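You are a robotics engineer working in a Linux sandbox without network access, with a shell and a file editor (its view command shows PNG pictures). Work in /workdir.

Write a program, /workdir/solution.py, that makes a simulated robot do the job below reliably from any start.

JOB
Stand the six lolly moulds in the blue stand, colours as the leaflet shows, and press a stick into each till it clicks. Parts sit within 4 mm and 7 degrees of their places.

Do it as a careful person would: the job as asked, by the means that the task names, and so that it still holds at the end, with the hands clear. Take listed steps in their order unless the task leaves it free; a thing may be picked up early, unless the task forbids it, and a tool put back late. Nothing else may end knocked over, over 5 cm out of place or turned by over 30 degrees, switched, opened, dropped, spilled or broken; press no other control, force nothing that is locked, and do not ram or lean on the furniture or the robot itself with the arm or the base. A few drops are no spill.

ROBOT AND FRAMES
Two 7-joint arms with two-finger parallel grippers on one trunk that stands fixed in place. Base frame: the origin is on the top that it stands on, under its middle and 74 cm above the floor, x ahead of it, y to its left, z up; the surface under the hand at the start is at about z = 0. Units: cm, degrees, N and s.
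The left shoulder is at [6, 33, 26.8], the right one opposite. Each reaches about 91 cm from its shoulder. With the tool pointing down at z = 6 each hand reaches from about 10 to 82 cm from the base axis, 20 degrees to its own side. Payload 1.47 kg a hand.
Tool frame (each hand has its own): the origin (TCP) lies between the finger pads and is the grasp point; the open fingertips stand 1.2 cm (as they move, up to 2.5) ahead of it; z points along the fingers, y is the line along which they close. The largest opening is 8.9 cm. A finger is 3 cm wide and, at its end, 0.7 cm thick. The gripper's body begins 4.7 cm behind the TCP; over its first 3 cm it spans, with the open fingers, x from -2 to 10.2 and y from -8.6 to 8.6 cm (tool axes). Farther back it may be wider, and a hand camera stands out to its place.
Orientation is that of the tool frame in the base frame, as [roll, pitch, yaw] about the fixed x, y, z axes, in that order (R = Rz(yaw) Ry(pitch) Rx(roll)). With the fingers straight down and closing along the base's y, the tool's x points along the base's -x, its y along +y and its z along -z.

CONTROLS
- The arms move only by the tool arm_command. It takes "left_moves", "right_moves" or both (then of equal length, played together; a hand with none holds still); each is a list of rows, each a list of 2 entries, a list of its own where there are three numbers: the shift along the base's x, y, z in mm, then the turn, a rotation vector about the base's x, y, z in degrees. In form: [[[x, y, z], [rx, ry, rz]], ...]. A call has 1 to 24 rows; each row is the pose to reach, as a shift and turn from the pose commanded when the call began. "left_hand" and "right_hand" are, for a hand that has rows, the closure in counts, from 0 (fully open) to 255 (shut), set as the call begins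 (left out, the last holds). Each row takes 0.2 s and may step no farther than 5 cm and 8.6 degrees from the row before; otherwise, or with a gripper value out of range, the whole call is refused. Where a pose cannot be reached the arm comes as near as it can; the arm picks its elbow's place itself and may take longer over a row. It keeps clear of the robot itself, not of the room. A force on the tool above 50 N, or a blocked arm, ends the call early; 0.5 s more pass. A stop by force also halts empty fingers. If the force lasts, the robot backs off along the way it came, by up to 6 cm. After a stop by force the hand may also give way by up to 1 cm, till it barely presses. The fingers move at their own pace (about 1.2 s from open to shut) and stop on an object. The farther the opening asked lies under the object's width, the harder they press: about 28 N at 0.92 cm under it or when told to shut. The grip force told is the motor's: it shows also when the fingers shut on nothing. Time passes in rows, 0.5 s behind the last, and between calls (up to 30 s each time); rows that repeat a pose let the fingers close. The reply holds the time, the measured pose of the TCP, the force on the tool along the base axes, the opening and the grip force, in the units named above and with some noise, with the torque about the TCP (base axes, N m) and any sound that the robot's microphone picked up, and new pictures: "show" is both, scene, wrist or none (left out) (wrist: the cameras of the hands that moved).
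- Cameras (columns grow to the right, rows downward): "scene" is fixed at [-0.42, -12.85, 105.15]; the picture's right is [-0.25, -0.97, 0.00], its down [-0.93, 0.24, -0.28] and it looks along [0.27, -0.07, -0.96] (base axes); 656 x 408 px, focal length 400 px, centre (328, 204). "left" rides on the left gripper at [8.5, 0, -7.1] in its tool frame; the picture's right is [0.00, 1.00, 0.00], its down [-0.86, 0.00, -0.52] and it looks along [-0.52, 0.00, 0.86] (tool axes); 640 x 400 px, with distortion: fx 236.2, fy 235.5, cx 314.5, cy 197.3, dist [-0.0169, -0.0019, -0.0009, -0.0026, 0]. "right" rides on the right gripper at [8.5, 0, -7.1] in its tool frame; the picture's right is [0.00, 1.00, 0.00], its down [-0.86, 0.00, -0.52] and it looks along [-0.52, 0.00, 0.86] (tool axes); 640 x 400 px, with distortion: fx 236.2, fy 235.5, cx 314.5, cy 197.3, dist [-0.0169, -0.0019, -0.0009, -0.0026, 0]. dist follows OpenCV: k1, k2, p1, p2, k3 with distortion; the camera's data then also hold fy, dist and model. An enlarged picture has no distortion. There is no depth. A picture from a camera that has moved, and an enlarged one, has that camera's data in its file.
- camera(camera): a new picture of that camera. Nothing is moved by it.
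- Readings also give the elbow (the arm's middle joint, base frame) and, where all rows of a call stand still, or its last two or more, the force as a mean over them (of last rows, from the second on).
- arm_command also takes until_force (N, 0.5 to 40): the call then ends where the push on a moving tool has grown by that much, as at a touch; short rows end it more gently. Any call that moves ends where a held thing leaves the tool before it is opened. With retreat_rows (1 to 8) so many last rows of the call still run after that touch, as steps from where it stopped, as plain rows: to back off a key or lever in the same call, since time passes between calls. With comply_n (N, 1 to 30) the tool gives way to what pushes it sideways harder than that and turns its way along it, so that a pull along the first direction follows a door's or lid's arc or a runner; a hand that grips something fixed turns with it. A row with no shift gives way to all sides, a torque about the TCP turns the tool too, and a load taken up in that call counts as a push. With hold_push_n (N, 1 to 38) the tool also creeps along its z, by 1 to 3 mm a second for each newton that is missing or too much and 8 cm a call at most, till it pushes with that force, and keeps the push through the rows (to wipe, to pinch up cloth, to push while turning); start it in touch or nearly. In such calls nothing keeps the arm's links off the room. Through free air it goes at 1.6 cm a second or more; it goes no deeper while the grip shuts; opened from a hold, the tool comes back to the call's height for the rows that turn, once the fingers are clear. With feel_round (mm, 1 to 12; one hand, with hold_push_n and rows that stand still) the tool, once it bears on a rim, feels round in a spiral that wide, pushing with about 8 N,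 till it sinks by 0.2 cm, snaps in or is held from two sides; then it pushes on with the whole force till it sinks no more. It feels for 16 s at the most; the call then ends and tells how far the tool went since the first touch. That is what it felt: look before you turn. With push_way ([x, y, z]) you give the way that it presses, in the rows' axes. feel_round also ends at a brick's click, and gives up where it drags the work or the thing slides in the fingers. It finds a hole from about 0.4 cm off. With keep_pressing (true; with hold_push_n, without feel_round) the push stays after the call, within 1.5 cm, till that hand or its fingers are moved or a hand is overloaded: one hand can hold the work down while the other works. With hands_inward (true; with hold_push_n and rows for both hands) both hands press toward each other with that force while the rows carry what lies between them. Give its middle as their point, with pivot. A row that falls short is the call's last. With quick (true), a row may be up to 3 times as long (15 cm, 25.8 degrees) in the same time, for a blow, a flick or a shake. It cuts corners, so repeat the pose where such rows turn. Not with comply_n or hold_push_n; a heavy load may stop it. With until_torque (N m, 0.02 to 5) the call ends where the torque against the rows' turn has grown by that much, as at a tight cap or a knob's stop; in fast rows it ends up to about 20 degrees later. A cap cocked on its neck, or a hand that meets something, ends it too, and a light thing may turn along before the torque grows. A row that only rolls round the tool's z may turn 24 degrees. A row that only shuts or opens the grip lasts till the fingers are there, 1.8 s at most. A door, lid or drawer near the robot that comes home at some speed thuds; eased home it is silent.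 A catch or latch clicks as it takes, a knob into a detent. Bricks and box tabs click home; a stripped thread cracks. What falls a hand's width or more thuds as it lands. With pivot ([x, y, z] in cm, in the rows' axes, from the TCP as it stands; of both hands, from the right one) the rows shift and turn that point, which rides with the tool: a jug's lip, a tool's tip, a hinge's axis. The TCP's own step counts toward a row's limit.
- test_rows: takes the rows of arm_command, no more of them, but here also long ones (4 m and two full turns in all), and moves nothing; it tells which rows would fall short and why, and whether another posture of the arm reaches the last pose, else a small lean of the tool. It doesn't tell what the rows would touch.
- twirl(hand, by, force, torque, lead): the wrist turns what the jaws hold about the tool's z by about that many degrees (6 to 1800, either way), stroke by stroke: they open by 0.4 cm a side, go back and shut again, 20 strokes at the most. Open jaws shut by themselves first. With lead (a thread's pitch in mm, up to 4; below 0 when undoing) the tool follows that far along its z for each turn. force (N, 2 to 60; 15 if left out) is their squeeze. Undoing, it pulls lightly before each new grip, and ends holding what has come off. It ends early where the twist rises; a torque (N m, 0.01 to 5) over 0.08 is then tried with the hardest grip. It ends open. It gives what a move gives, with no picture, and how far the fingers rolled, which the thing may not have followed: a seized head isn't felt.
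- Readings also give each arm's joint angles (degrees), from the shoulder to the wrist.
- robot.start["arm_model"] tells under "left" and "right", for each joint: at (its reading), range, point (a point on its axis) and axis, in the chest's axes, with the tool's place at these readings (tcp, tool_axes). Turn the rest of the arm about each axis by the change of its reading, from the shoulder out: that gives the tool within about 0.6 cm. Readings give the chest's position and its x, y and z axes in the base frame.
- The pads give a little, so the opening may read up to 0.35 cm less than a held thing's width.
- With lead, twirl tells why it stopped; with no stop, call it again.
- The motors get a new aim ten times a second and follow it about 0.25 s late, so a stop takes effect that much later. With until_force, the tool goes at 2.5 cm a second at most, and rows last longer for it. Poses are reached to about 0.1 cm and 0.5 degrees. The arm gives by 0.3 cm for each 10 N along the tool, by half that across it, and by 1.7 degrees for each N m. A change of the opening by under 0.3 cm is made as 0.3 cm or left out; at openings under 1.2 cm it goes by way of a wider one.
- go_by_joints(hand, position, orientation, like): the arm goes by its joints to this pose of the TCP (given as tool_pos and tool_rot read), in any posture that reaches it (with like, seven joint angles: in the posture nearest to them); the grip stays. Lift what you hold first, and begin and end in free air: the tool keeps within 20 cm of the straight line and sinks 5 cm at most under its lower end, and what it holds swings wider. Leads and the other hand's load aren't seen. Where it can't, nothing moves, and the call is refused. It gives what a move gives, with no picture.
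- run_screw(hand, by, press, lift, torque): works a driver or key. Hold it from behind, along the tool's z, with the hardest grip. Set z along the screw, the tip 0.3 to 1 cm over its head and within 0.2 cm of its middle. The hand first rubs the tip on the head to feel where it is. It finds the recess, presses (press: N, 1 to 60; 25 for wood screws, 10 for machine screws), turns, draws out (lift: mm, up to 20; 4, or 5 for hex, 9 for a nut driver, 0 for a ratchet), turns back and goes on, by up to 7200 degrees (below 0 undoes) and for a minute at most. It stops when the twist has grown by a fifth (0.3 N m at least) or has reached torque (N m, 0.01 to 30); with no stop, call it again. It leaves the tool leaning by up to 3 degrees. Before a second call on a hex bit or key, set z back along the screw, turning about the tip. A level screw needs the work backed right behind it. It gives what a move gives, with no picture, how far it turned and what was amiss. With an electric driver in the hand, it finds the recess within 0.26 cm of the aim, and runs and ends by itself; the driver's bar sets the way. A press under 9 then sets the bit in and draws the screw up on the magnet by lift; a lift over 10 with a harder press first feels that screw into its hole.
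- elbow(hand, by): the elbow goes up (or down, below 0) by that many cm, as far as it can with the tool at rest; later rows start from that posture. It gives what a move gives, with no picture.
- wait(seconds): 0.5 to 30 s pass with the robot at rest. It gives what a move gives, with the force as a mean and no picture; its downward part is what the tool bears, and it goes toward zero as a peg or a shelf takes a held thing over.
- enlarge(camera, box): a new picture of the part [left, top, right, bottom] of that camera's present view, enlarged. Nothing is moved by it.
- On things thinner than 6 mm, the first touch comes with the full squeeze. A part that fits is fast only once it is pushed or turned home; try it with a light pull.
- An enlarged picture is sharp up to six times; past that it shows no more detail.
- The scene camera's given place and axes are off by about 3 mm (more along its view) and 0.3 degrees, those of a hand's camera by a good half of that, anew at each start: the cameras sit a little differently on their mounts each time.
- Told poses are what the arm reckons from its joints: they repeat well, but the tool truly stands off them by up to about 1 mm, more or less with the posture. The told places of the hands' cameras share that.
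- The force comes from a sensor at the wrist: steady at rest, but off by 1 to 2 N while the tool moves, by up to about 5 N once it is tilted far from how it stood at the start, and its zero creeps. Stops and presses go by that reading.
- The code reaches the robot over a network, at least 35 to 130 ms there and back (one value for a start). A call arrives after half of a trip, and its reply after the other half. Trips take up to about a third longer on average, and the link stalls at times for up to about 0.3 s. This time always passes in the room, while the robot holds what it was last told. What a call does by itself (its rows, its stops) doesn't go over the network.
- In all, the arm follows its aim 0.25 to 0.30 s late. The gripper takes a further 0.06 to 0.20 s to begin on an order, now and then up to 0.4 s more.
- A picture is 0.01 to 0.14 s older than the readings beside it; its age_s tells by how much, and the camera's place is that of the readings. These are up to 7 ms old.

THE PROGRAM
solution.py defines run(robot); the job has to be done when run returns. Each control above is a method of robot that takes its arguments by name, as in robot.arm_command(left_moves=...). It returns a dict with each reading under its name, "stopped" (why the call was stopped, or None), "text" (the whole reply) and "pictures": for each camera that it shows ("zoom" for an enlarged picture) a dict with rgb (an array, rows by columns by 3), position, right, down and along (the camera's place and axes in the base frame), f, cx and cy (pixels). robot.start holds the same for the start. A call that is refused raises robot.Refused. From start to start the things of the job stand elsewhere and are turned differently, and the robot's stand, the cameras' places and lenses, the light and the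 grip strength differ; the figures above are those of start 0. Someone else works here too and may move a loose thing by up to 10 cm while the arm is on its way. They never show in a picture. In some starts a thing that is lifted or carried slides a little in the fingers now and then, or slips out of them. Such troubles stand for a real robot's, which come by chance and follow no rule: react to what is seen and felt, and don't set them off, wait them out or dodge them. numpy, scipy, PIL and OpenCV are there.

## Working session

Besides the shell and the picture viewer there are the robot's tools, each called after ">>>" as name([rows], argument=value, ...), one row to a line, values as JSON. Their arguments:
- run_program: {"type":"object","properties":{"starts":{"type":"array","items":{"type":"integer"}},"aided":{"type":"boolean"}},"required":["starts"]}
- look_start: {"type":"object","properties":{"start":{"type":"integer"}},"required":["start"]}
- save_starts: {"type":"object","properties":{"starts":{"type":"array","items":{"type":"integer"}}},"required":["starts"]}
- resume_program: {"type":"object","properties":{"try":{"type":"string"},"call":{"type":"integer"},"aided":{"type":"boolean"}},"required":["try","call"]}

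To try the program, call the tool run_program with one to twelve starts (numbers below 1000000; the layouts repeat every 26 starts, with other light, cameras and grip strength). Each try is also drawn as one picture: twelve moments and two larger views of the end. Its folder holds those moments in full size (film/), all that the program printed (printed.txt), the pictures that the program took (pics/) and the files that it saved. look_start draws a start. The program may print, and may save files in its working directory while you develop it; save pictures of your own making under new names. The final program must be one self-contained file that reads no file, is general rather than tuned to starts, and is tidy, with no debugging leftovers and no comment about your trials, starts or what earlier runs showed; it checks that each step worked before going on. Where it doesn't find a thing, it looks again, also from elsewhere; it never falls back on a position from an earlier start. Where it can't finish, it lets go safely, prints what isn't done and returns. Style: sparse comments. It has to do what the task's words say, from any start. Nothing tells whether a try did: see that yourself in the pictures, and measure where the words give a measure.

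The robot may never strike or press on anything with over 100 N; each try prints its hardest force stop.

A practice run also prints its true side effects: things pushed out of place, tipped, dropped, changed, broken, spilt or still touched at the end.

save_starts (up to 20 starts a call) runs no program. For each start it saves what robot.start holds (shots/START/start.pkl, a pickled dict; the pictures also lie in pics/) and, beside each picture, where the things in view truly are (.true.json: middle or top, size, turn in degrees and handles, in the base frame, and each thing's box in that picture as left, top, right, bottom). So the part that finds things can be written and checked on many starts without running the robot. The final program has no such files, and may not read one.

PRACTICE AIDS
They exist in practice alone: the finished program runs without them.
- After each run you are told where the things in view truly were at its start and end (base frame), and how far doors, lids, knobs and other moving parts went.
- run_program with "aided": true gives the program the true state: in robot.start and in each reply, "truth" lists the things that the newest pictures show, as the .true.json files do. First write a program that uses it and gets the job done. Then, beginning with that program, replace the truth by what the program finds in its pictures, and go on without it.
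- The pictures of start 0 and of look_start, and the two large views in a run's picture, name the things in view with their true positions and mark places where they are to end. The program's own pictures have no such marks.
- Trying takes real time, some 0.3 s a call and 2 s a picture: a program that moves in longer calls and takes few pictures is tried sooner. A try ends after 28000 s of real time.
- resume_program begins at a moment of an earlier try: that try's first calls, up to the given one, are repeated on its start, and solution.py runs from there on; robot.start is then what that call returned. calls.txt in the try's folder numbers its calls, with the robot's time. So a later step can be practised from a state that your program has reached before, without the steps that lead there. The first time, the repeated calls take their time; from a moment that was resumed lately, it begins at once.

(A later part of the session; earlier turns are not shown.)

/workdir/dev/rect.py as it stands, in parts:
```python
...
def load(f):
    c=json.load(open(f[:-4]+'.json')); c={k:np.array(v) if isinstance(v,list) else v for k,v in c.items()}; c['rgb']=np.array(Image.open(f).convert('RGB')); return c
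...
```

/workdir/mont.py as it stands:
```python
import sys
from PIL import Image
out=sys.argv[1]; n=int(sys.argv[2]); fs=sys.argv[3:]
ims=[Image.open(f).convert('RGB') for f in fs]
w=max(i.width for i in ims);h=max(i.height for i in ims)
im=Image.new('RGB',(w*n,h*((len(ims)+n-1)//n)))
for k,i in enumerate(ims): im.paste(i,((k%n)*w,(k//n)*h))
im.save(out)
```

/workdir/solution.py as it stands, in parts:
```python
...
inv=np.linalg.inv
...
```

```bash
cd /workdir/runs/007_start12; grep -v "^\[.right joints[^,]*,[^,]*$" printed.txt | head -52 | sed 's/ q \[.*//; s/, .right joints allow.*//' | cut -c1-260; cd pics; ls *.png | tr '\n' ' '; python3 /workdir/mont.py /workdir/viz/a.png 3 $(ls *.png | grep -v ^000 | sed -n '2p;4,9p;11,13p'); python3 - <<'E'
from PIL import Image
i=Image.open('/workdir/viz/a.png'); i.resize((i.width*3//4,i.height*3//4)).save('/workdir/viz/a.png')
E
```

```text
at right [42.39, 0.06, 8.47] [-179.9, -0.2, 20.0] w 4.56 ff 0.1 F [0.2, 0.0, 0.0]
grip right [42.4, 0.06, 8.48] [-179.9, -0.2, 20.0] w 3.05 ff 17.7 F [0.0, 0.0, 0.2]
over right [43.68, -26.45, 12.98] [179.7, 0.0, -12.9] w 3.05 ff 17.1 F [-0.3, -0.1, -0.3]
STOP stopped in row 2 (right hand): the force on the tool changed by as much as was asked; the commanded pose now lies on the row's line, as far along as the tool got
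down right [43.73, -26.36, 8.79] [179.8, 0.0, -12.9] w 3.05 ff 17.9 F [-0.2, 0.1, 0.7]
["right joints allow a turn about the tool's z of: [150.0, -190.0]", "stopped in row 2 (right hand): the force on the tool changed by as much as was asked; the commanded pose now lies on the row's line, as far along as the tool got"]
at right [19.57, -4.2, 8.02] [179.8, 0.2, 17.9] w 4.64 ff 0.1 F [-0.2, -0.2, 0.1]
grip right [19.57, -4.2, 8.03] [179.8, 0.2, 17.9] w 3.05 ff 16.2 F [0.0, 0.2, 0.3]
over right [42.1, -33.4, 12.99] [-179.6, 0.0, -13.1] w 3.05 ff 16.3 F [0.0, 0.3, -0.6]
STOP stopped in row 2 (right hand): the force on the tool changed by as much as was asked; the commanded pose now lies on the row's line, as far along as the tool got
down right [42.15, -33.42, 8.81] [-179.6, 0.0, -13.0] w 3.05 ff 15.7 F [0.4, 0.1, 0.5]
["right joints allow a turn about the tool's z of: [170.0, -180.0]", "stopped in row 2 (right hand): the force on the tool changed by as much as was asked; the commanded pose now lies on the row's line, as far along as the tool got"]
STOP stopped in row 3 (right hand): the force on the tool changed by as much as was asked; the commanded pose now lies on the row's line, as far along as the tool got
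touch right [43.7, -26.37, 12.02] [-179.8, 0.0, -13.2] w 1.19 ff 28.1 F [0.0, -0.4, -0.5]
["right joints allow a turn about the tool's z of: [200.0, -190.0]", 'heard: snap', "stopped in row 3 (right hand): the force on the tool changed by as much as was asked; the commanded pose now lies on the row's line, as far along as the tool got"]
press right [43.74, -26.37, 11.99] [-179.8, 0.0, -13.2] w 1.19 ff 28.0 F [0.5, -0.1, 1.9]
press right [43.78, -26.39, 11.97] [-179.9, 0.1, -13.2] w 1.19 ff 27.7 F [-0.4, -0.3, 4.8]
press right [43.8, -26.37, 11.97] [-179.9, 0.2, -13.2] w 1.19 ff 28.2 F [-1.8, -0.1, 7.8]
press right [43.8, -26.38, 11.97] [-179.8, 0.1, -13.1] w 1.19 ff 27.7 F [-2.1, 0.6, 11.6]
press right [43.8, -26.37, 11.96] [-179.9, 0.1, -13.2] w 1.19 ff 28.2 F [-3.9, -1.1, 14.0]
press right [43.82, -26.38, 11.96] [-179.9, 0.1, -13.1] w 1.19 ff 27.6 F [-5.8, 0.7, 18.7]
press right [43.83, -26.38, 11.96] [-179.8, 0.0, -13.1] w 1.19 ff 28.0 F [-6.9, 0.5, 21.0]
press right [43.86, -26.36, 11.98] [-179.9, -0.1, -13.2] w 1.19 ff 28.0 F [-8.4, 0.2, 24.9]
press right [43.91, -26.36, 11.96] [-179.9, -0.4, -13.2] w 1.19 ff 28.4 F [-8.5, -0.3, 26.6]
rel right [43.87, -26.36, 11.96] [-179.9, -0.3, -13.2] w 2.4 ff 0.0 F [-0.1, -0.1, -0.1]
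lying right [19.0, -50.08, 2.74] [179.9, 0.1, 26.1] w 2.19 ff 28.1 F [0.0, 0.0, 0.1]
present right [29.15, 0.87, 18.79] [-139.8, -12.4, 14.5] w 2.19 ff 27.7 F [0.4, -0.2, -0.2]
pre left [34.85, 8.45, 27.18] [139.9, -11.8, -13.7] w 1.97 ff 0.1 F [-0.1, 0.1, -0.3]
["left joints allow a turn about the tool's z of: [240.0, -210.0]"]
in left [34.95, 3.05, 21.33] [139.8, -11.9, -13.6] w 1.97 ff 0.0 F [-0.1, 0.3, -0.1]
[34.89777554  3.07206546 21.27732357]
["left joints allow a turn about the tool's z of: [150.0, -210.0]"]
shut left [34.92, 2.99, 21.38] [139.5, -11.7, -13.4] w 0.32 ff 25.5 F [-0.8, -1.3, 0.9]
turned left [31.95, 5.48, 18.37] [179.7, 54.9, 90.0] w 0.32 ff 24.7 F [-0.2, 0.2, -0.2]
["left joints allow a turn about the tool's z of: [230.0, -120.0]"]
pre right [31.99, -7.91, 26.22] [179.5, 55.0, -90.4] w 2.57 ff 0.1 F [0.1, 0.0, -0.1]
in right [32.09, -1.42, 21.59] [179.8, 55.0, -90.4] w 2.57 ff 0.1 F [0.0, 0.0, 0.3]
[32.         -1.39948098 21.63469284]
shut right [31.99, -1.38, 21.59] [179.6, 55.0, -90.4] w 1.19 ff 27.7 F [-2.7, -0.1, 0.6]
Traceback (most recent call last):
  File "solution.py", line 123, in run
    insert((S@[7.2,-3.6,0,1])[:3])
    ~~~~~~^^^^^^^^^^^^^^^^^^^^^^^^
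  File "solution.py", line 97, in insert
    b.goto(h,[q[0],q[1],22],-13); b.line(h,[q[0],q[1],19]); b.line(h,[q[0],q[1],19]); robot.enlarge(camera=h,box=[195,120,435,330])
    ~~~~~~^^^^^^^^^^^^^^^^^^^^^^
  File "solution.py", line 41, in goto
    return s.play(h,P,grip)
000_left.png 000_right.png 000_scene.png 010_right.png 016_zoom.png 026_right.png 032_zoom.png 047_zoom.png 050_zoom.png 064_right.png 070_right.png 076_left.png 077_right.png 081_scene.png 088_left.png 089_right.png 093_scene.png 
```

View /workdir/viz/a.png

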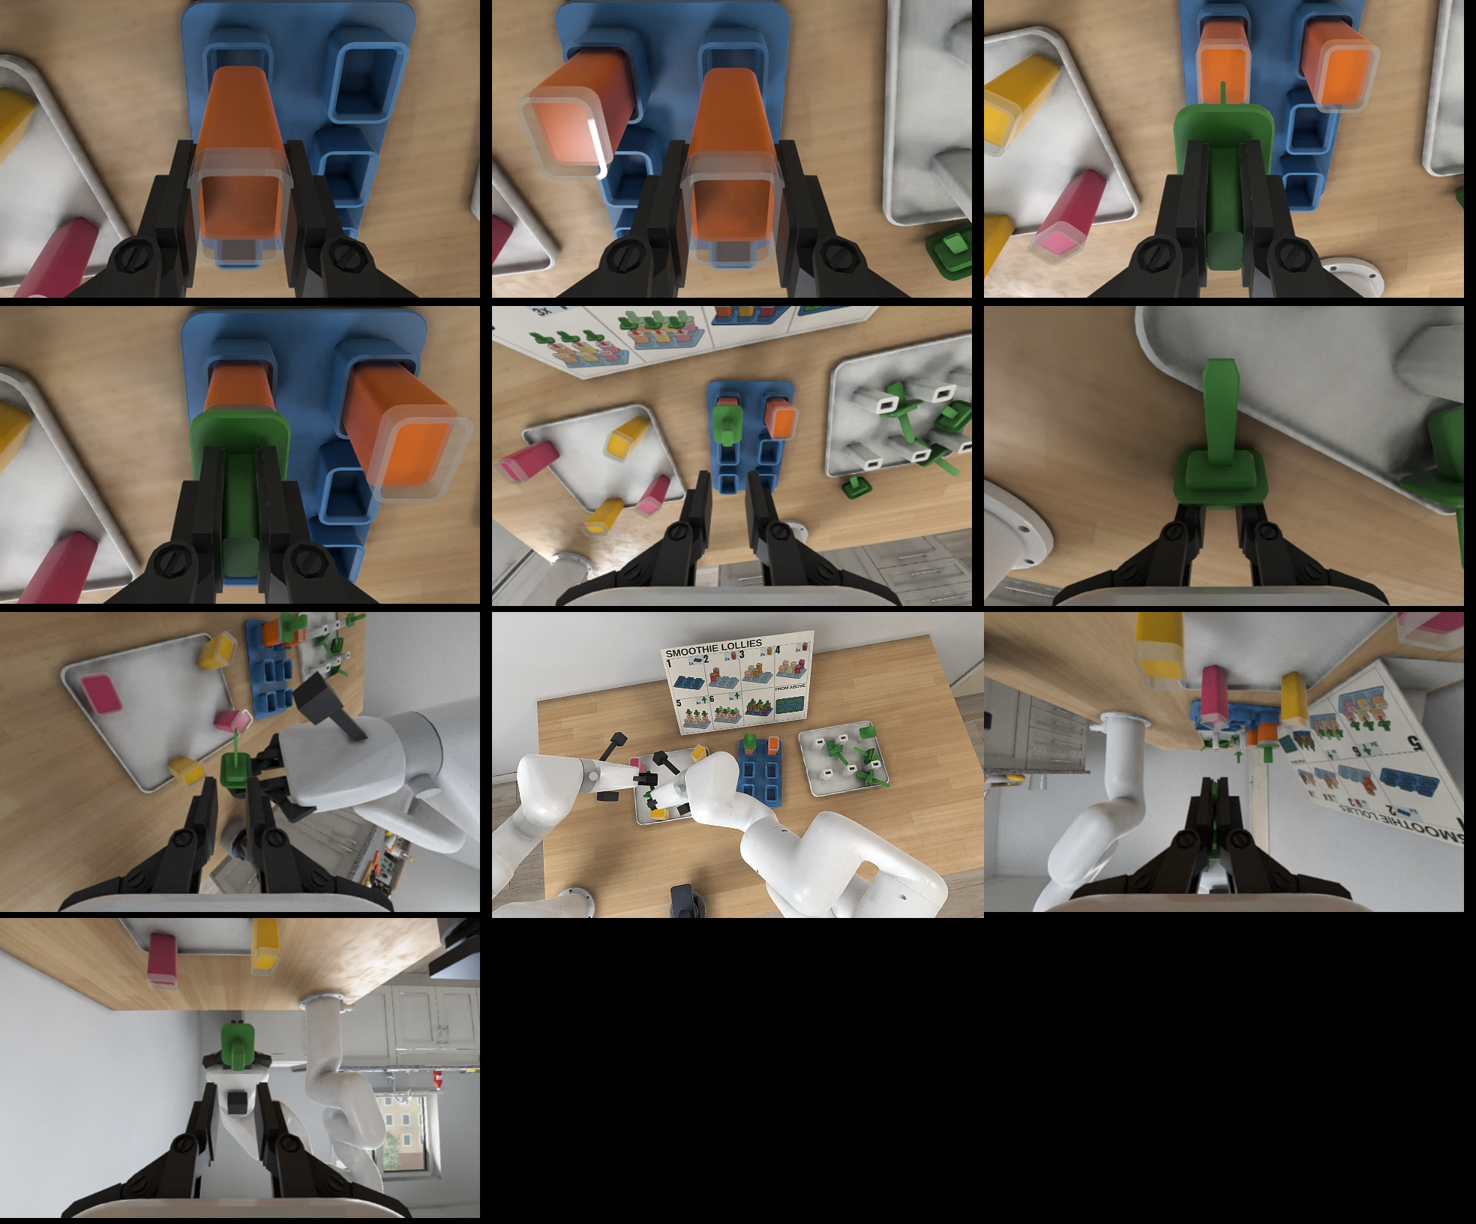

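```bash
cd /workdir; cat > dev/p1_core.py <<'E'
"""Stands six lolly moulds in the stand as the leaflet shows and clicks a stick into each.

Lengths are in cm and angles in degrees. Poses are 4x4 matrices in the base frame.
"""
import itertools
from functools import cached_property

import cv2
import numpy as np
from numpy.linalg import inv, norm
from scipy import ndimage
from scipy.spatial.transform import Rotation


class Setback(Exception):
    """A step did not work and may be tried again."""


# ---------------------------------------------------------------- geometry

def pose(axes=np.eye(3), at=(0, 0, 0)):
    m = np.eye(4)
    m[:3, :3], m[:3, 3] = axes, at
    return m


def shift(x=0.0, y=0.0, z=0.0):
    return pose(at=(x, y, z))


def turn(axis, angle):
    c, s = np.cos(np.radians(angle)), np.sin(np.radians(angle))
    i, j = {"x": (1, 2), "y": (2, 0), "z": (0, 1)}[axis]
    m = np.eye(4)
    m[i, i], m[i, j], m[j, i], m[j, j] = c, -s, s, c
    return m


def twist(step):
    return pose(Rotation.from_rotvec(step[3:]).as_matrix(), step[:3])


def apply(m, points):
    return np.asarray(points, float) @ m[:3, :3].T + m[:3, 3]


def unit(v):
    return np.asarray(v, float) / norm(v)


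def frame(x, z, at=(0, 0, 0)):
    z = unit(z)
    y = unit(np.cross(z, x))
    return pose(np.column_stack([np.cross(y, z), y, z]), at)


def wrap(angle, period=360):
    return (angle + period / 2) % period - period / 2


def heading(v):
    return np.degrees(np.arctan2(v[1], v[0]))


def ray(angle):
    return turn("z", angle)[:3, 0]


def tilt(m):
    return np.degrees(np.arccos(np.clip(m[2, 2], -1, 1)))


def gap(a, b):
    return norm(a[:3, 3] - b[:3, 3])


def angle_between(a, b):
    return np.degrees(np.arccos(np.clip((np.trace(a[:3, :3].T @ b[:3, :3]) - 1) / 2, -1, 1)))


def flat(x, y, yaw, z=0.0):
    return shift(x, y, z) @ turn("z", yaw)


DOWN = turn("x", 180)
HALF_TURN = turn("z", 180)


def swing_and_spin(tool):
    """Splits a tool's orientation into its lean from straight down and its turn about itself."""
    axis = np.cross((0, 0, -1), tool[:3, 2])
    swing = axis / max(norm(axis), 1e-9) * np.arctan2(norm(axis), -tool[2, 2])
    return swing, heading(Rotation.from_rotvec(-swing).apply(tool[:3, 0]))


def outline(length, width, radius, z, per_corner=4):
    """A rectangle with rounded corners at height z."""
    points = []
    for k, (sx, sy) in enumerate(((1, 1), (-1, 1), (-1, -1), (1, -1))):
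        for a in np.radians(90 * k + np.linspace(0, 90, per_corner)):
            points.append((sx * (length / 2 - radius) + radius * np.cos(a),
                           sy * (width / 2 - radius) + radius * np.sin(a), z))
    return np.array(points)


def loft(*sections):
    return np.vstack([outline(*s) for s in sections])


def corners(box):
    return np.array(list(itertools.product(*np.reshape(box, (3, 2)))), float)


def lattice(box, pitch):
    axes = [np.linspace(a, b, int(np.ceil((b - a) / pitch)) + 1) for a, b in np.reshape(box, (3, 2))]
    return np.stack(np.meshgrid(*axes, indexing="ij"), -1).reshape(-1, 3)


def along_loop(loop, pitch):
    """Evenly spaced points on a closed polygon, with their directions."""
    edges = np.roll(loop, -1, 0) - loop
    lengths = np.maximum(norm(edges, axis=1), 1e-9)
    ends = np.cumsum(lengths)
    count = max(int(ends[-1] / pitch), 4)
    s = (np.arange(count) + 0.5) * ends[-1] / count
    k = np.searchsorted(ends, s)
    ways = edges[k] / lengths[k, None]
    return loop[k] + ways * (s - ends[k] + lengths[k])[:, None], ways


# ---------------------------------------------------------------- the hand

OPEN = 8.9


def fingertip(width):
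    """How far the fingertips stand ahead of the TCP at this opening."""
    return np.sqrt(5.47 ** 2 - (width / 2 - 0.9) ** 2) - 2.97


def hand_boxes(width):
    """The hand's half at y > 0, as boxes (x0, x1, y0, y1, z0, z1) in the tool frame."""
    w, t = width / 2, fingertip(width)
    elbow = 6.0 + 0.6 * w
    return np.array([
        (-1.6, 1.6, w, w + 0.72, t - 4.3, t),
        (-0.85, 0.85, w, w + 1.38, t - 4.3, t - 0.8),
        (-1.4, 1.4, w, w + 1.8, t - 5.2, t - 4.1),
        (-1.0, 1.0, w + 1.0, w + 3.2, t - 6.5, t - 4.9),
        (-1.4, 1.4, min(w, 1.8), max(w + 1.8, 3.2), -5.0, t - 4.6),
        (-1.2, 1.2, w + 2.0, elbow, -9.0, t - 5.8),
        (-2.6, 2.6, 0, 5.2, -7.0, -4.6),
        (-3.9, 3.9, 0, 5.2, -26.0, -6.0),
        (-6.2, -3.0, 0, 2.2, -14.0, -7.4),
        (3.0, 10.4, 0, 2.2, -12.0, -5.6)])


# ---------------------------------------------------------------- the arms

class Arm:
    def __init__(self, robot, name, readings):
        self.robot, self.name, self.readings = robot, name, readings
        self.shoulder = np.array(robot.start["arm_model"][name]["point"][0][:2], float)
        self.aim = self.tool
        self.mount_error = np.zeros(3)
        self.holding = False
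        self.sounds = ""

    @property
    def tool(self):
        axes = Rotation.from_euler("xyz", self.readings[self.name + "_tool_rot"], degrees=True)
        return pose(axes.as_matrix(), self.readings[self.name + "_tool_pos"])

    @property
    def width(self):
        return self.readings[self.name + "_width"]

    @property
    def squeeze(self):
        return self.readings[self.name + "_finger_force"]

    @property
    def force(self):
        return np.array(self.readings[self.name + "_contact_force"], float)

    def bearing(self, m):
        return heading(m[:2, 3] - self.shoulder)

    def radius(self, m):
        return norm(m[:2, 3] - self.shoulder)

    def wrist_turn(self, tool):
        """The last joint's approximate angle from its middle at this pose."""
        return wrap(swing_and_spin(tool)[1] - self.bearing(tool))

    def rows(self, poses):
        return [[(10 * (m[:3, 3] - self.aim[:3, 3])).tolist(),
                 Rotation.from_matrix(m[:3, :3] @ self.aim[:3, :3].T).as_rotvec(degrees=True).tolist()]
                for m in poses]

    def play(self, poses, width=None, loaded=False, **options):
        """Moves through the poses. Returns why it stopped early, or None."""
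        if width is not None:
            options[self.name + "_hand"] = int(np.clip(round(255 * (1 - width / 8.95)), 0, 255))
        self.sounds = ""
        for first in range(0, len(poses), 21):
            part = poses[first:first + 21]
            reply = self.robot.arm_command(**{self.name + "_moves": self.rows(part)}, **options)
            self.readings.update(reply)
            self.sounds += " ".join(s for s in reply["text"].splitlines() if s.startswith("heard"))
            if reply["stopped"]:
                self.aim = self.tool
                return reply["stopped"]
            self.aim = part[-1].copy()
            if not loaded:
                if gap(self.aim, self.tool) > 0.6 or angle_between(self.aim, self.tool) > 3:
                    self.aim = self.tool
                    return "the arm fell short"
                self.aim = blend(self.aim, self.tool, 0.3)
        return None

    def line(self, goal, step=4.0, **options):
        count = int(max(gap(self.aim, goal) / step, angle_between(self.aim, goal) / 7.5)) + 1
        return self.play([blend(self.aim, goal, k / count) for k in range(1, count + 1)], **options)

    def arc(self, start, goal):
        """Poses that swing round the shoulder and keep the wrist off its stop."""
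        joint = self.readings[self.name + "_joint angles"][6] * (1 if self.name == "left" else -1)
        a = np.array([self.bearing(start), self.radius(start), start[2, 3],
                      joint + wrap(self.wrist_turn(start) - joint), *swing_and_spin(start)[0]])
        b = np.array([self.bearing(goal), self.radius(goal), goal[2, 3],
                      self.wrist_turn(goal), *swing_and_spin(goal)[0]])
        d = b - a
        length = norm((np.radians(d[0]) * max(a[1], b[1]), d[1], d[2]))
        angle = abs(d[0] + d[3]) + np.degrees(norm(d[4:]))
        count = int(1.25 * max(length / (3.2 if self.holding else 4.4), angle / 8.0)) + 1
        poses = []
        for t in np.arange(1, count + 1) / count:
            c = a + d * (t - 0.04 * np.sin(2 * np.pi * t) * 0.95)
            place = (*(self.shoulder + c[1] * ray(c[0])[:2]), c[2])
            poses.append(twist(np.r_[place, c[4:]]) @ turn("z", c[0] + c[3]) @ DOWN)
        return poses

    def swing(self, goal, **options):
        return self.play(self.arc(self.aim, goal), **options)

    def grip(self, width):
        return self.play([self.aim], width=width, loaded=True)

    def picture(self):
        return View(self.robot.camera(camera=self.name)["pictures"][self.name], self)


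def blend(a, b, t):
    way = Rotation.from_matrix(b[:3, :3] @ a[:3, :3].T).as_rotvec()
    return pose(Rotation.from_rotvec(way * t).as_matrix() @ a[:3, :3], a[:3, 3] + (b[:3, 3] - a[:3, 3]) * t)

E
cat dev/p1_core.py > solution.py; cat >> solution.py <<'E'
import pickle
LOG=[]
def snap(arm,tag,box=None):
    r=arm.robot.enlarge(camera=arm.name,box=box) if box else arm.robot.camera(camera=arm.name)
    p=list(r['pictures'].values())[0]
    LOG.append(dict(tag=tag,hand=arm.name,pic=p,tool=arm.tool,width=arm.width))
    for t in r.get('truth',[]): TR[(t['name'],round(t['centre'][0]),round(t['centre'][1]))]=t
TR={}
def zoom(arm,tag,pts):
    c=apply(inv(arm.tool),pts)-[8.5,0,-7.1]; z=c@[-.517,0,.856]; u=314.5+236*c[:,1]/z; v=197+236*(c@[-.856,0,-.517])/z
    snap(arm,tag,[int(max(0,u.min())),int(max(0,v.min())),int(min(640,u.max())),int(min(400,v.max()))])
def lookpose(pt,dist,yaw,lean):
    cam=np.array(pt)+dist*(np.sin(np.radians(lean))*ray(yaw)+[0,0,np.cos(np.radians(lean))])
    return pose(at=cam)@turn('z',yaw)@turn('y',lean-17)@DOWN@shift(-8.5,0,7.1)
def run(robot):
    rd=dict(robot.start); L,R=Arm(robot,'left',rd),Arm(robot,'right',rd)
    for t in robot.start['truth']: TR[(t['name'],round(t['centre'][0]),round(t['centre'][1]))]=t
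    def at(a,az,r,z,lean): return flat(*(a.shoulder+r*ray(az)[:2]),az,z)@turn('y',-lean)@DOWN
    def go(a,m):
        s=a.swing(m)
        if s: print('STOP',a.name,m[:3,3].round(1),s,rd[a.name+'_joint angles'])
    for a in (L,R):
        m=a.aim.copy(); m[2,3]=38; a.line(m); m[:2,3]=a.shoulder+28*ray(a.bearing(m))[:2]; a.line(m); snap(a,'fingers',[110,205,530,400])
    go(L,at(L,L.bearing(L.aim),32,36,42)); snap(L,'far')
    go(L,at(L,-15,20,40,0)); snap(L,'park')
    for az in (-50,-5,35):
        go(R,at(R,az,34,36,42)); snap(R,'far')
    def get(n): return [t for k,t in TR.items() if n in k[0]]
    lf=get('leaflet')[0]; F=flat(*lf['centre'][:2],lf['yaw'])
    go(R,at(R,R.bearing(F),34,36,55)); zoom(R,'leaflet',apply(F,[(-22,-10,0),(22,-10,0),(-22,6,27),(22,6,27)]))
    ms=np.array([t['centre'] for t in get('lolly mould')]); c=(ms.max(0)+ms.min(0))/2
    a=R if R.radius(pose(at=c))<60 else L
    if a is L: go(R,at(R,-30,30,36,0))
    for dy,lean in ((-70,22),(70,22),(0,0)):
        go(a,lookpose([c[0],c[1],4],36,a.bearing(pose(at=c))+dy,lean)); zoom(a,'moulds',corners((ms[:,0].min()-3,ms[:,0].max()+3,ms[:,1].min()-3,ms[:,1].max()+3,0,9)))
    if a is L: go(L,at(L,10,22,40,0))
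    st=get('stand')[0]; S=flat(*st['centre'][:2],st['yaw'])
    go(R,lookpose(S[:3,3],32,R.bearing(S),10)); zoom(R,'stand',apply(S,corners((-12,12,-8,8,0,4))))
    ks=np.array([t['centre'] for t in get('lolly stick')]+[t['centre'] for t in get('stick tray')]); c=(ks.max(0)+ks.min(0))/2
    for dy,lean in ((-125,26),(0,0),(0,26),(125,26)):
        go(R,lookpose([c[0],c[1],3],36,R.bearing(pose(at=c))+dy,lean)); zoom(R,'sticks',corners((ks[:,0].min()-6,ks[:,0].max()+6,ks[:,1].min()-6,ks[:,1].max()+6,1,6)))
    pickle.dump(dict(log=LOG,truth=list(TR.values())),open('data.pkl','wb'))
E
```

```text
(no output)
```

>>> run_program(starts=[2,13], aided=true)

```text
start 2: the program ran to its end; ended at 65 s after 40 calls; force stops 0; side effects: none; picture: runs/008_start2/film.png
truly, at the start (base frame, cm): lolly stand middle [40.6, -20.5, 1.8], turned -144.0 degrees; carrot lolly mould middle [27.7, 2.8, 4.5], turned 139.0 degrees; mango lolly mould middle [22.1, -16.2, 4.0], turned 130.0 degrees; berry lolly mould middle [19.8, 14.7, 4.5], turned -65.0 degrees; carrot lolly mould middle [15.6, 8.6, 4.5], turned -49.0 degrees; mango lolly mould middle [9.8, 2.5, 4.5], turned 66.0 degrees; berry lolly mould middle [21.3, 0.7, 4.5], turned 77.0 degrees; lolly stick middle [56.4, -27.0, 6.0], turned -45.0 degrees; lolly stick middle [57.7, -35.5, 2.6], turned -164.0 degrees; lolly stick middle [67.0, -37.6, 6.0], turned -45.0 degrees; lolly stick middle [41.6, -38.3, 2.1], turned -85.0 degrees; lolly stick middle [52.8, -41.3, 2.5], turned -106.0 degrees; lolly stick middle [60.0, -44.7, 6.0], turned -45.0 degrees; smoothie lollies leaflet middle [60.2, -0.9, 13.3], turned -42.0 degrees; white stick tray middle [58.2, -35.9, 3.1], turned -45.0 degrees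; white mould tray middle [19.5, 4.5, 0.7], turned -45.0 degrees
truly, at the end (base frame, cm): lolly stand middle [40.6, -20.5, 1.8], turned -144.0 degrees; carrot lolly mould middle [27.7, 2.8, 4.5], turned 139.0 degrees; mango lolly mould middle [22.1, -16.2, 4.0], turned 130.0 degrees; berry lolly mould middle [19.8, 14.7, 4.5], turned -65.0 degrees; carrot lolly mould middle [15.6, 8.6, 4.5], turned -49.0 degrees; mango lolly mould middle [9.8, 2.5, 4.5], turned 66.0 degrees; berry lolly mould middle [21.3, 0.7, 4.5], turned 77.0 degrees; lolly stick middle [56.4, -27.0, 6.0], turned -45.0 degrees; lolly stick middle [57.7, -35.5, 2.6], turned -164.0 degrees; lolly stick middle [67.0, -37.6, 6.0], turned -45.0 degrees; lolly stick middle [41.6, -38.3, 2.1], turned -85.0 degrees; lolly stick middle [52.8, -41.3, 2.5], turned -106.0 degrees; lolly stick middle [60.0, -44.7, 6.0], turned -45.0 degrees; white stick tray middle [58.2, -35.9, 3.1], turned -45.0 degrees; smoothie lollies leaflet middle [60.2, -0.9, 13.3], turned -42.0 degrees

start 13: the program ran to its end; ended at 76 s after 43 calls; force stops 0; side effects: none; picture: runs/008_start13/film.png
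truly, at the start (base frame, cm): lolly stand middle [30.9, -1.5, 1.8], turned -9.0 degrees; carrot lolly mould middle [40.8, 28.5, 4.5], turned -90.0 degrees; mango lolly mould middle [40.8, 21.0, 4.5], turned -90.0 degrees; berry lolly mould middle [42.6, 35.3, 4.5], turned 110.0 degrees; carrot lolly mould middle [30.2, 29.9, 4.5], turned 163.0 degrees; mango lolly mould middle [20.4, 28.2, 4.0], turned -103.0 degrees; berry lolly mould middle [27.7, 35.8, 4.5], turned 172.0 degrees; lolly stick middle [38.7, -19.5, 6.0], turned -86.0 degrees; lolly stick middle [40.8, -30.9, 2.6], turned -118.0 degrees; lolly stick middle [35.7, -35.6, 2.6], turned 167.0 degrees; lolly stick middle [28.8, -20.2, 6.0], turned -86.0 degrees; lolly stick middle [27.5, -27.3, 6.0], turned -118.0 degrees; lolly stick middle [29.8, -35.2, 6.0], turned -86.0 degrees; white stick tray middle [34.3, -27.4, 3.1], turned -86.0 degrees; white mould tray middle [35.8, 28.5, 0.7], turned -90.0 degrees; smoothie lollies leaflet middle [61.8, 6.9, 13.3], turned -88.0 degrees
truly, at the end (base frame, cm): lolly stand middle [30.9, -1.5, 1.8], turned -9.0 degrees; carrot lolly mould middle [40.8, 28.5, 4.5], turned -90.0 degrees; mango lolly mould middle [40.8, 21.0, 4.5], turned -90.0 degrees; berry lolly mould middle [42.6, 35.3, 4.5], turned 110.0 degrees; carrot lolly mould middle [30.2, 29.9, 4.5], turned 163.0 degrees; mango lolly mould middle [20.4, 28.2, 4.0], turned -103.0 degrees; berry lolly mould middle [27.7, 35.8, 4.5], turned 172.0 degrees; lolly stick middle [38.7, -19.5, 6.0], turned -86.0 degrees; lolly stick middle [40.8, -30.9, 2.6], turned -118.0 degrees; lolly stick middle [35.7, -35.6, 2.6], turned 167.0 degrees; lolly stick middle [28.8, -20.2, 6.0], turned -86.0 degrees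; lolly stick middle [27.5, -27.3, 6.0], turned -118.0 degrees; lolly stick middle [29.8, -35.2, 6.0], turned -86.0 degrees; white stick tray middle [34.3, -27.4, 3.1], turned -86.0 degrees; white mould tray middle [35.8, 28.5, 0.7], turned -90.0 degrees
```

```bash
cd /workdir; ls runs/008_start2 runs/008_start2/* | head -20; cat > dev/sheet.py <<'E'
import sys,pickle,numpy as np,cv2
from PIL import Image
def sheet(ims,out,n=4,w=380):
    h=int(w*400/640); S=np.zeros((h*((len(ims)+n-1)//n),w*n,3),'u1')
    for k,i in enumerate(ims):
        s=min(w/i.shape[1],h/i.shape[0]); i=cv2.resize(i,(int(i.shape[1]*s),int(i.shape[0]*s)),interpolation=cv2.INTER_AREA)
        S[k//n*h:k//n*h+i.shape[0],k%n*w:k%n*w+i.shape[1]]=i
    Image.fromarray(S).save(out)
if __name__=='__main__':
    d=pickle.load(open(sys.argv[1],'rb')); sheet([l['pic']['rgb'] for l in d['log']],'viz/a.png'); print([(l['tag'],l['pic']['rgb'].shape[:2],l['pic']['f']) for l in d['log']])
E
python3 dev/sheet.py $(find runs/008_start2 -name data.pkl)
```

```text
runs/008_start2/calls.txt
runs/008_start2/data.pkl
runs/008_start2/film.png
runs/008_start2/printed.txt
runs/008_start2/solution.py

runs/008_start2:
calls.txt
data.pkl
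film
film.png
pics
printed.txt
solution.py

runs/008_start2/film:
00_0s.png
01_6s.png
02_13s.png
03_21s.png
[('fingers', (397, 640), 347.2), ('fingers', (397, 640), 347.2), ('far', (400, 640), 236.2), ('park', (400, 640), 236.2), ('far', (400, 640), 236.2), ('far', (400, 640), 236.2), ('far', (400, 640), 236.2), ('leaflet', (397, 640), 402.3), ('moulds', (397, 640), 405.8), ('moulds', (397, 640), 353.0), ('moulds', (397, 640), 321.0), ('stand', (397, 640), 382.6), ('sticks', (397, 640), 364.6), ('sticks', (397, 640), 342.8), ('sticks', (397, 640), 383.5), ('sticks', (397, 640), 366.9)]
```

View /workdir/viz/a.png

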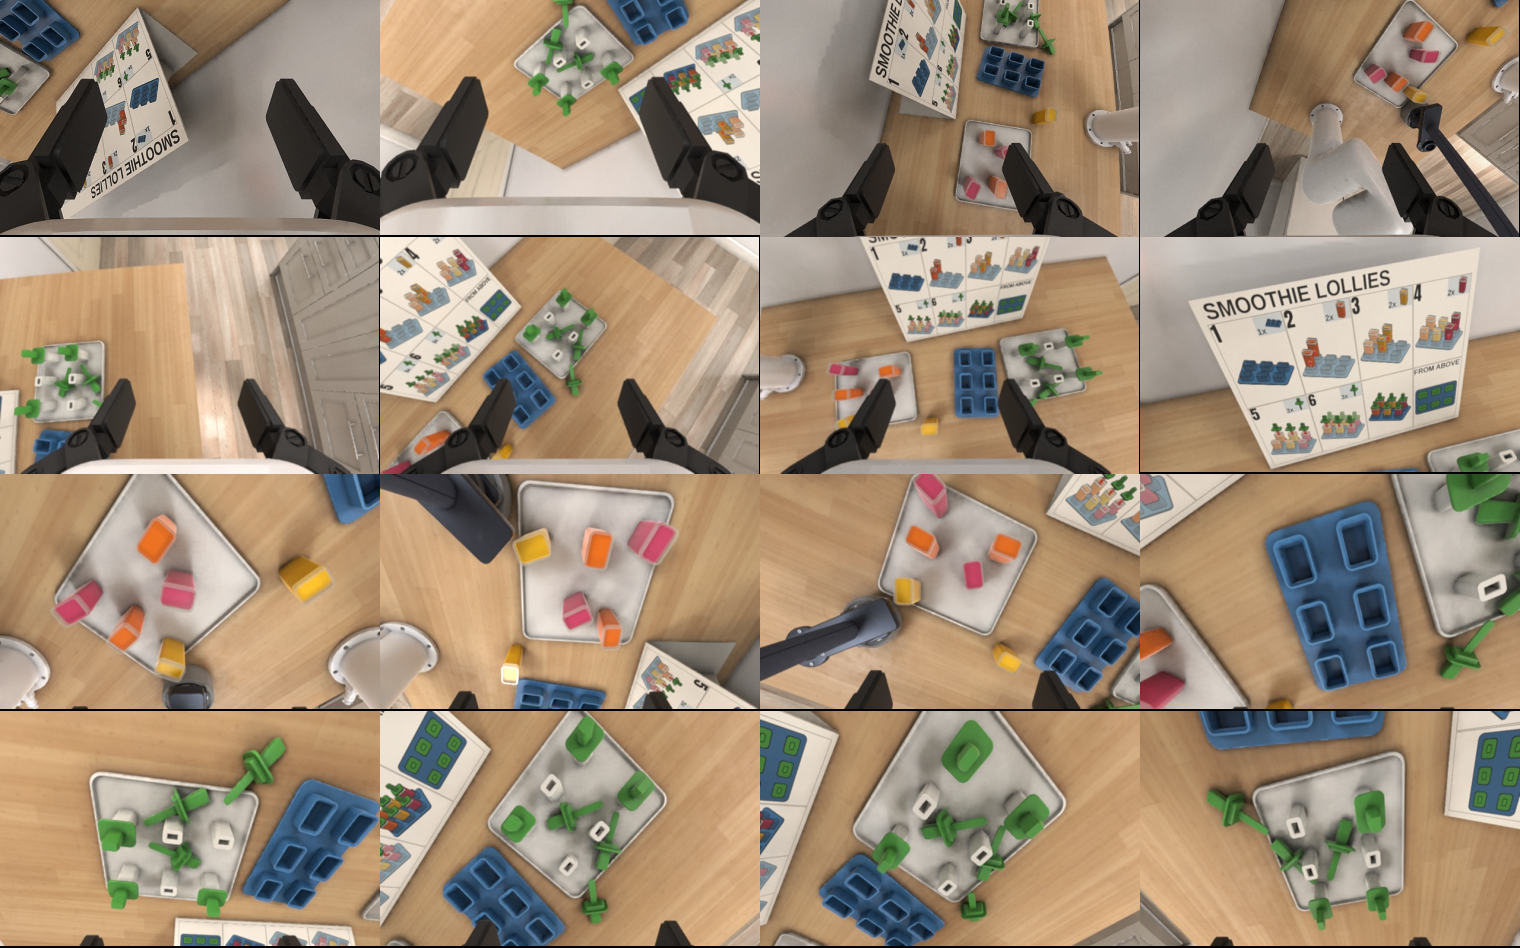

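```bash
cd /workdir; python3 - <<'E'
s=open('solution.py').read()
a=s.index("    go(L,at(L,L.bearing"); b=s.index("    def get(n)")
s=s[:a]+'''    def at2(a,az,r,z,lean,yaw): return flat(*(a.shoulder+r*ray(az)[:2]),yaw,z)@turn('y',-lean)@DOWN
    az=L.bearing(L.aim)
    go(L,at2(L,az,30,40,12,az+15)); snap(L,'far')
    go(L,at2(L,az,34,38,52,az)); snap(L,'far')
    go(L,at(L,-15,20,40,0))
    for az,r,lean,yaw in ((-40,34,15,-10),(0,34,50,0),(35,40,50,25),(45,40,15,10)):
        go(R,at2(R,az,r,39,lean,yaw)); snap(R,'far')
'''+s[b:]
s=s.replace("    pickle.dump(","""    R.line(shift(0,0,2)@R.aim)
    if 14<len(LOG) and L.tool[2,3]>0 and abs(lf['yaw']+42)<3:
        go(R,at2(R,40,36,25,-25,30)); snap(R,'mast'); go(R,at2(R,60,26,25,-25,-40)); snap(R,'mast')
    pickle.dump(""")
open('solution.py','w').write(s)
E
```

```text
(no output)
```

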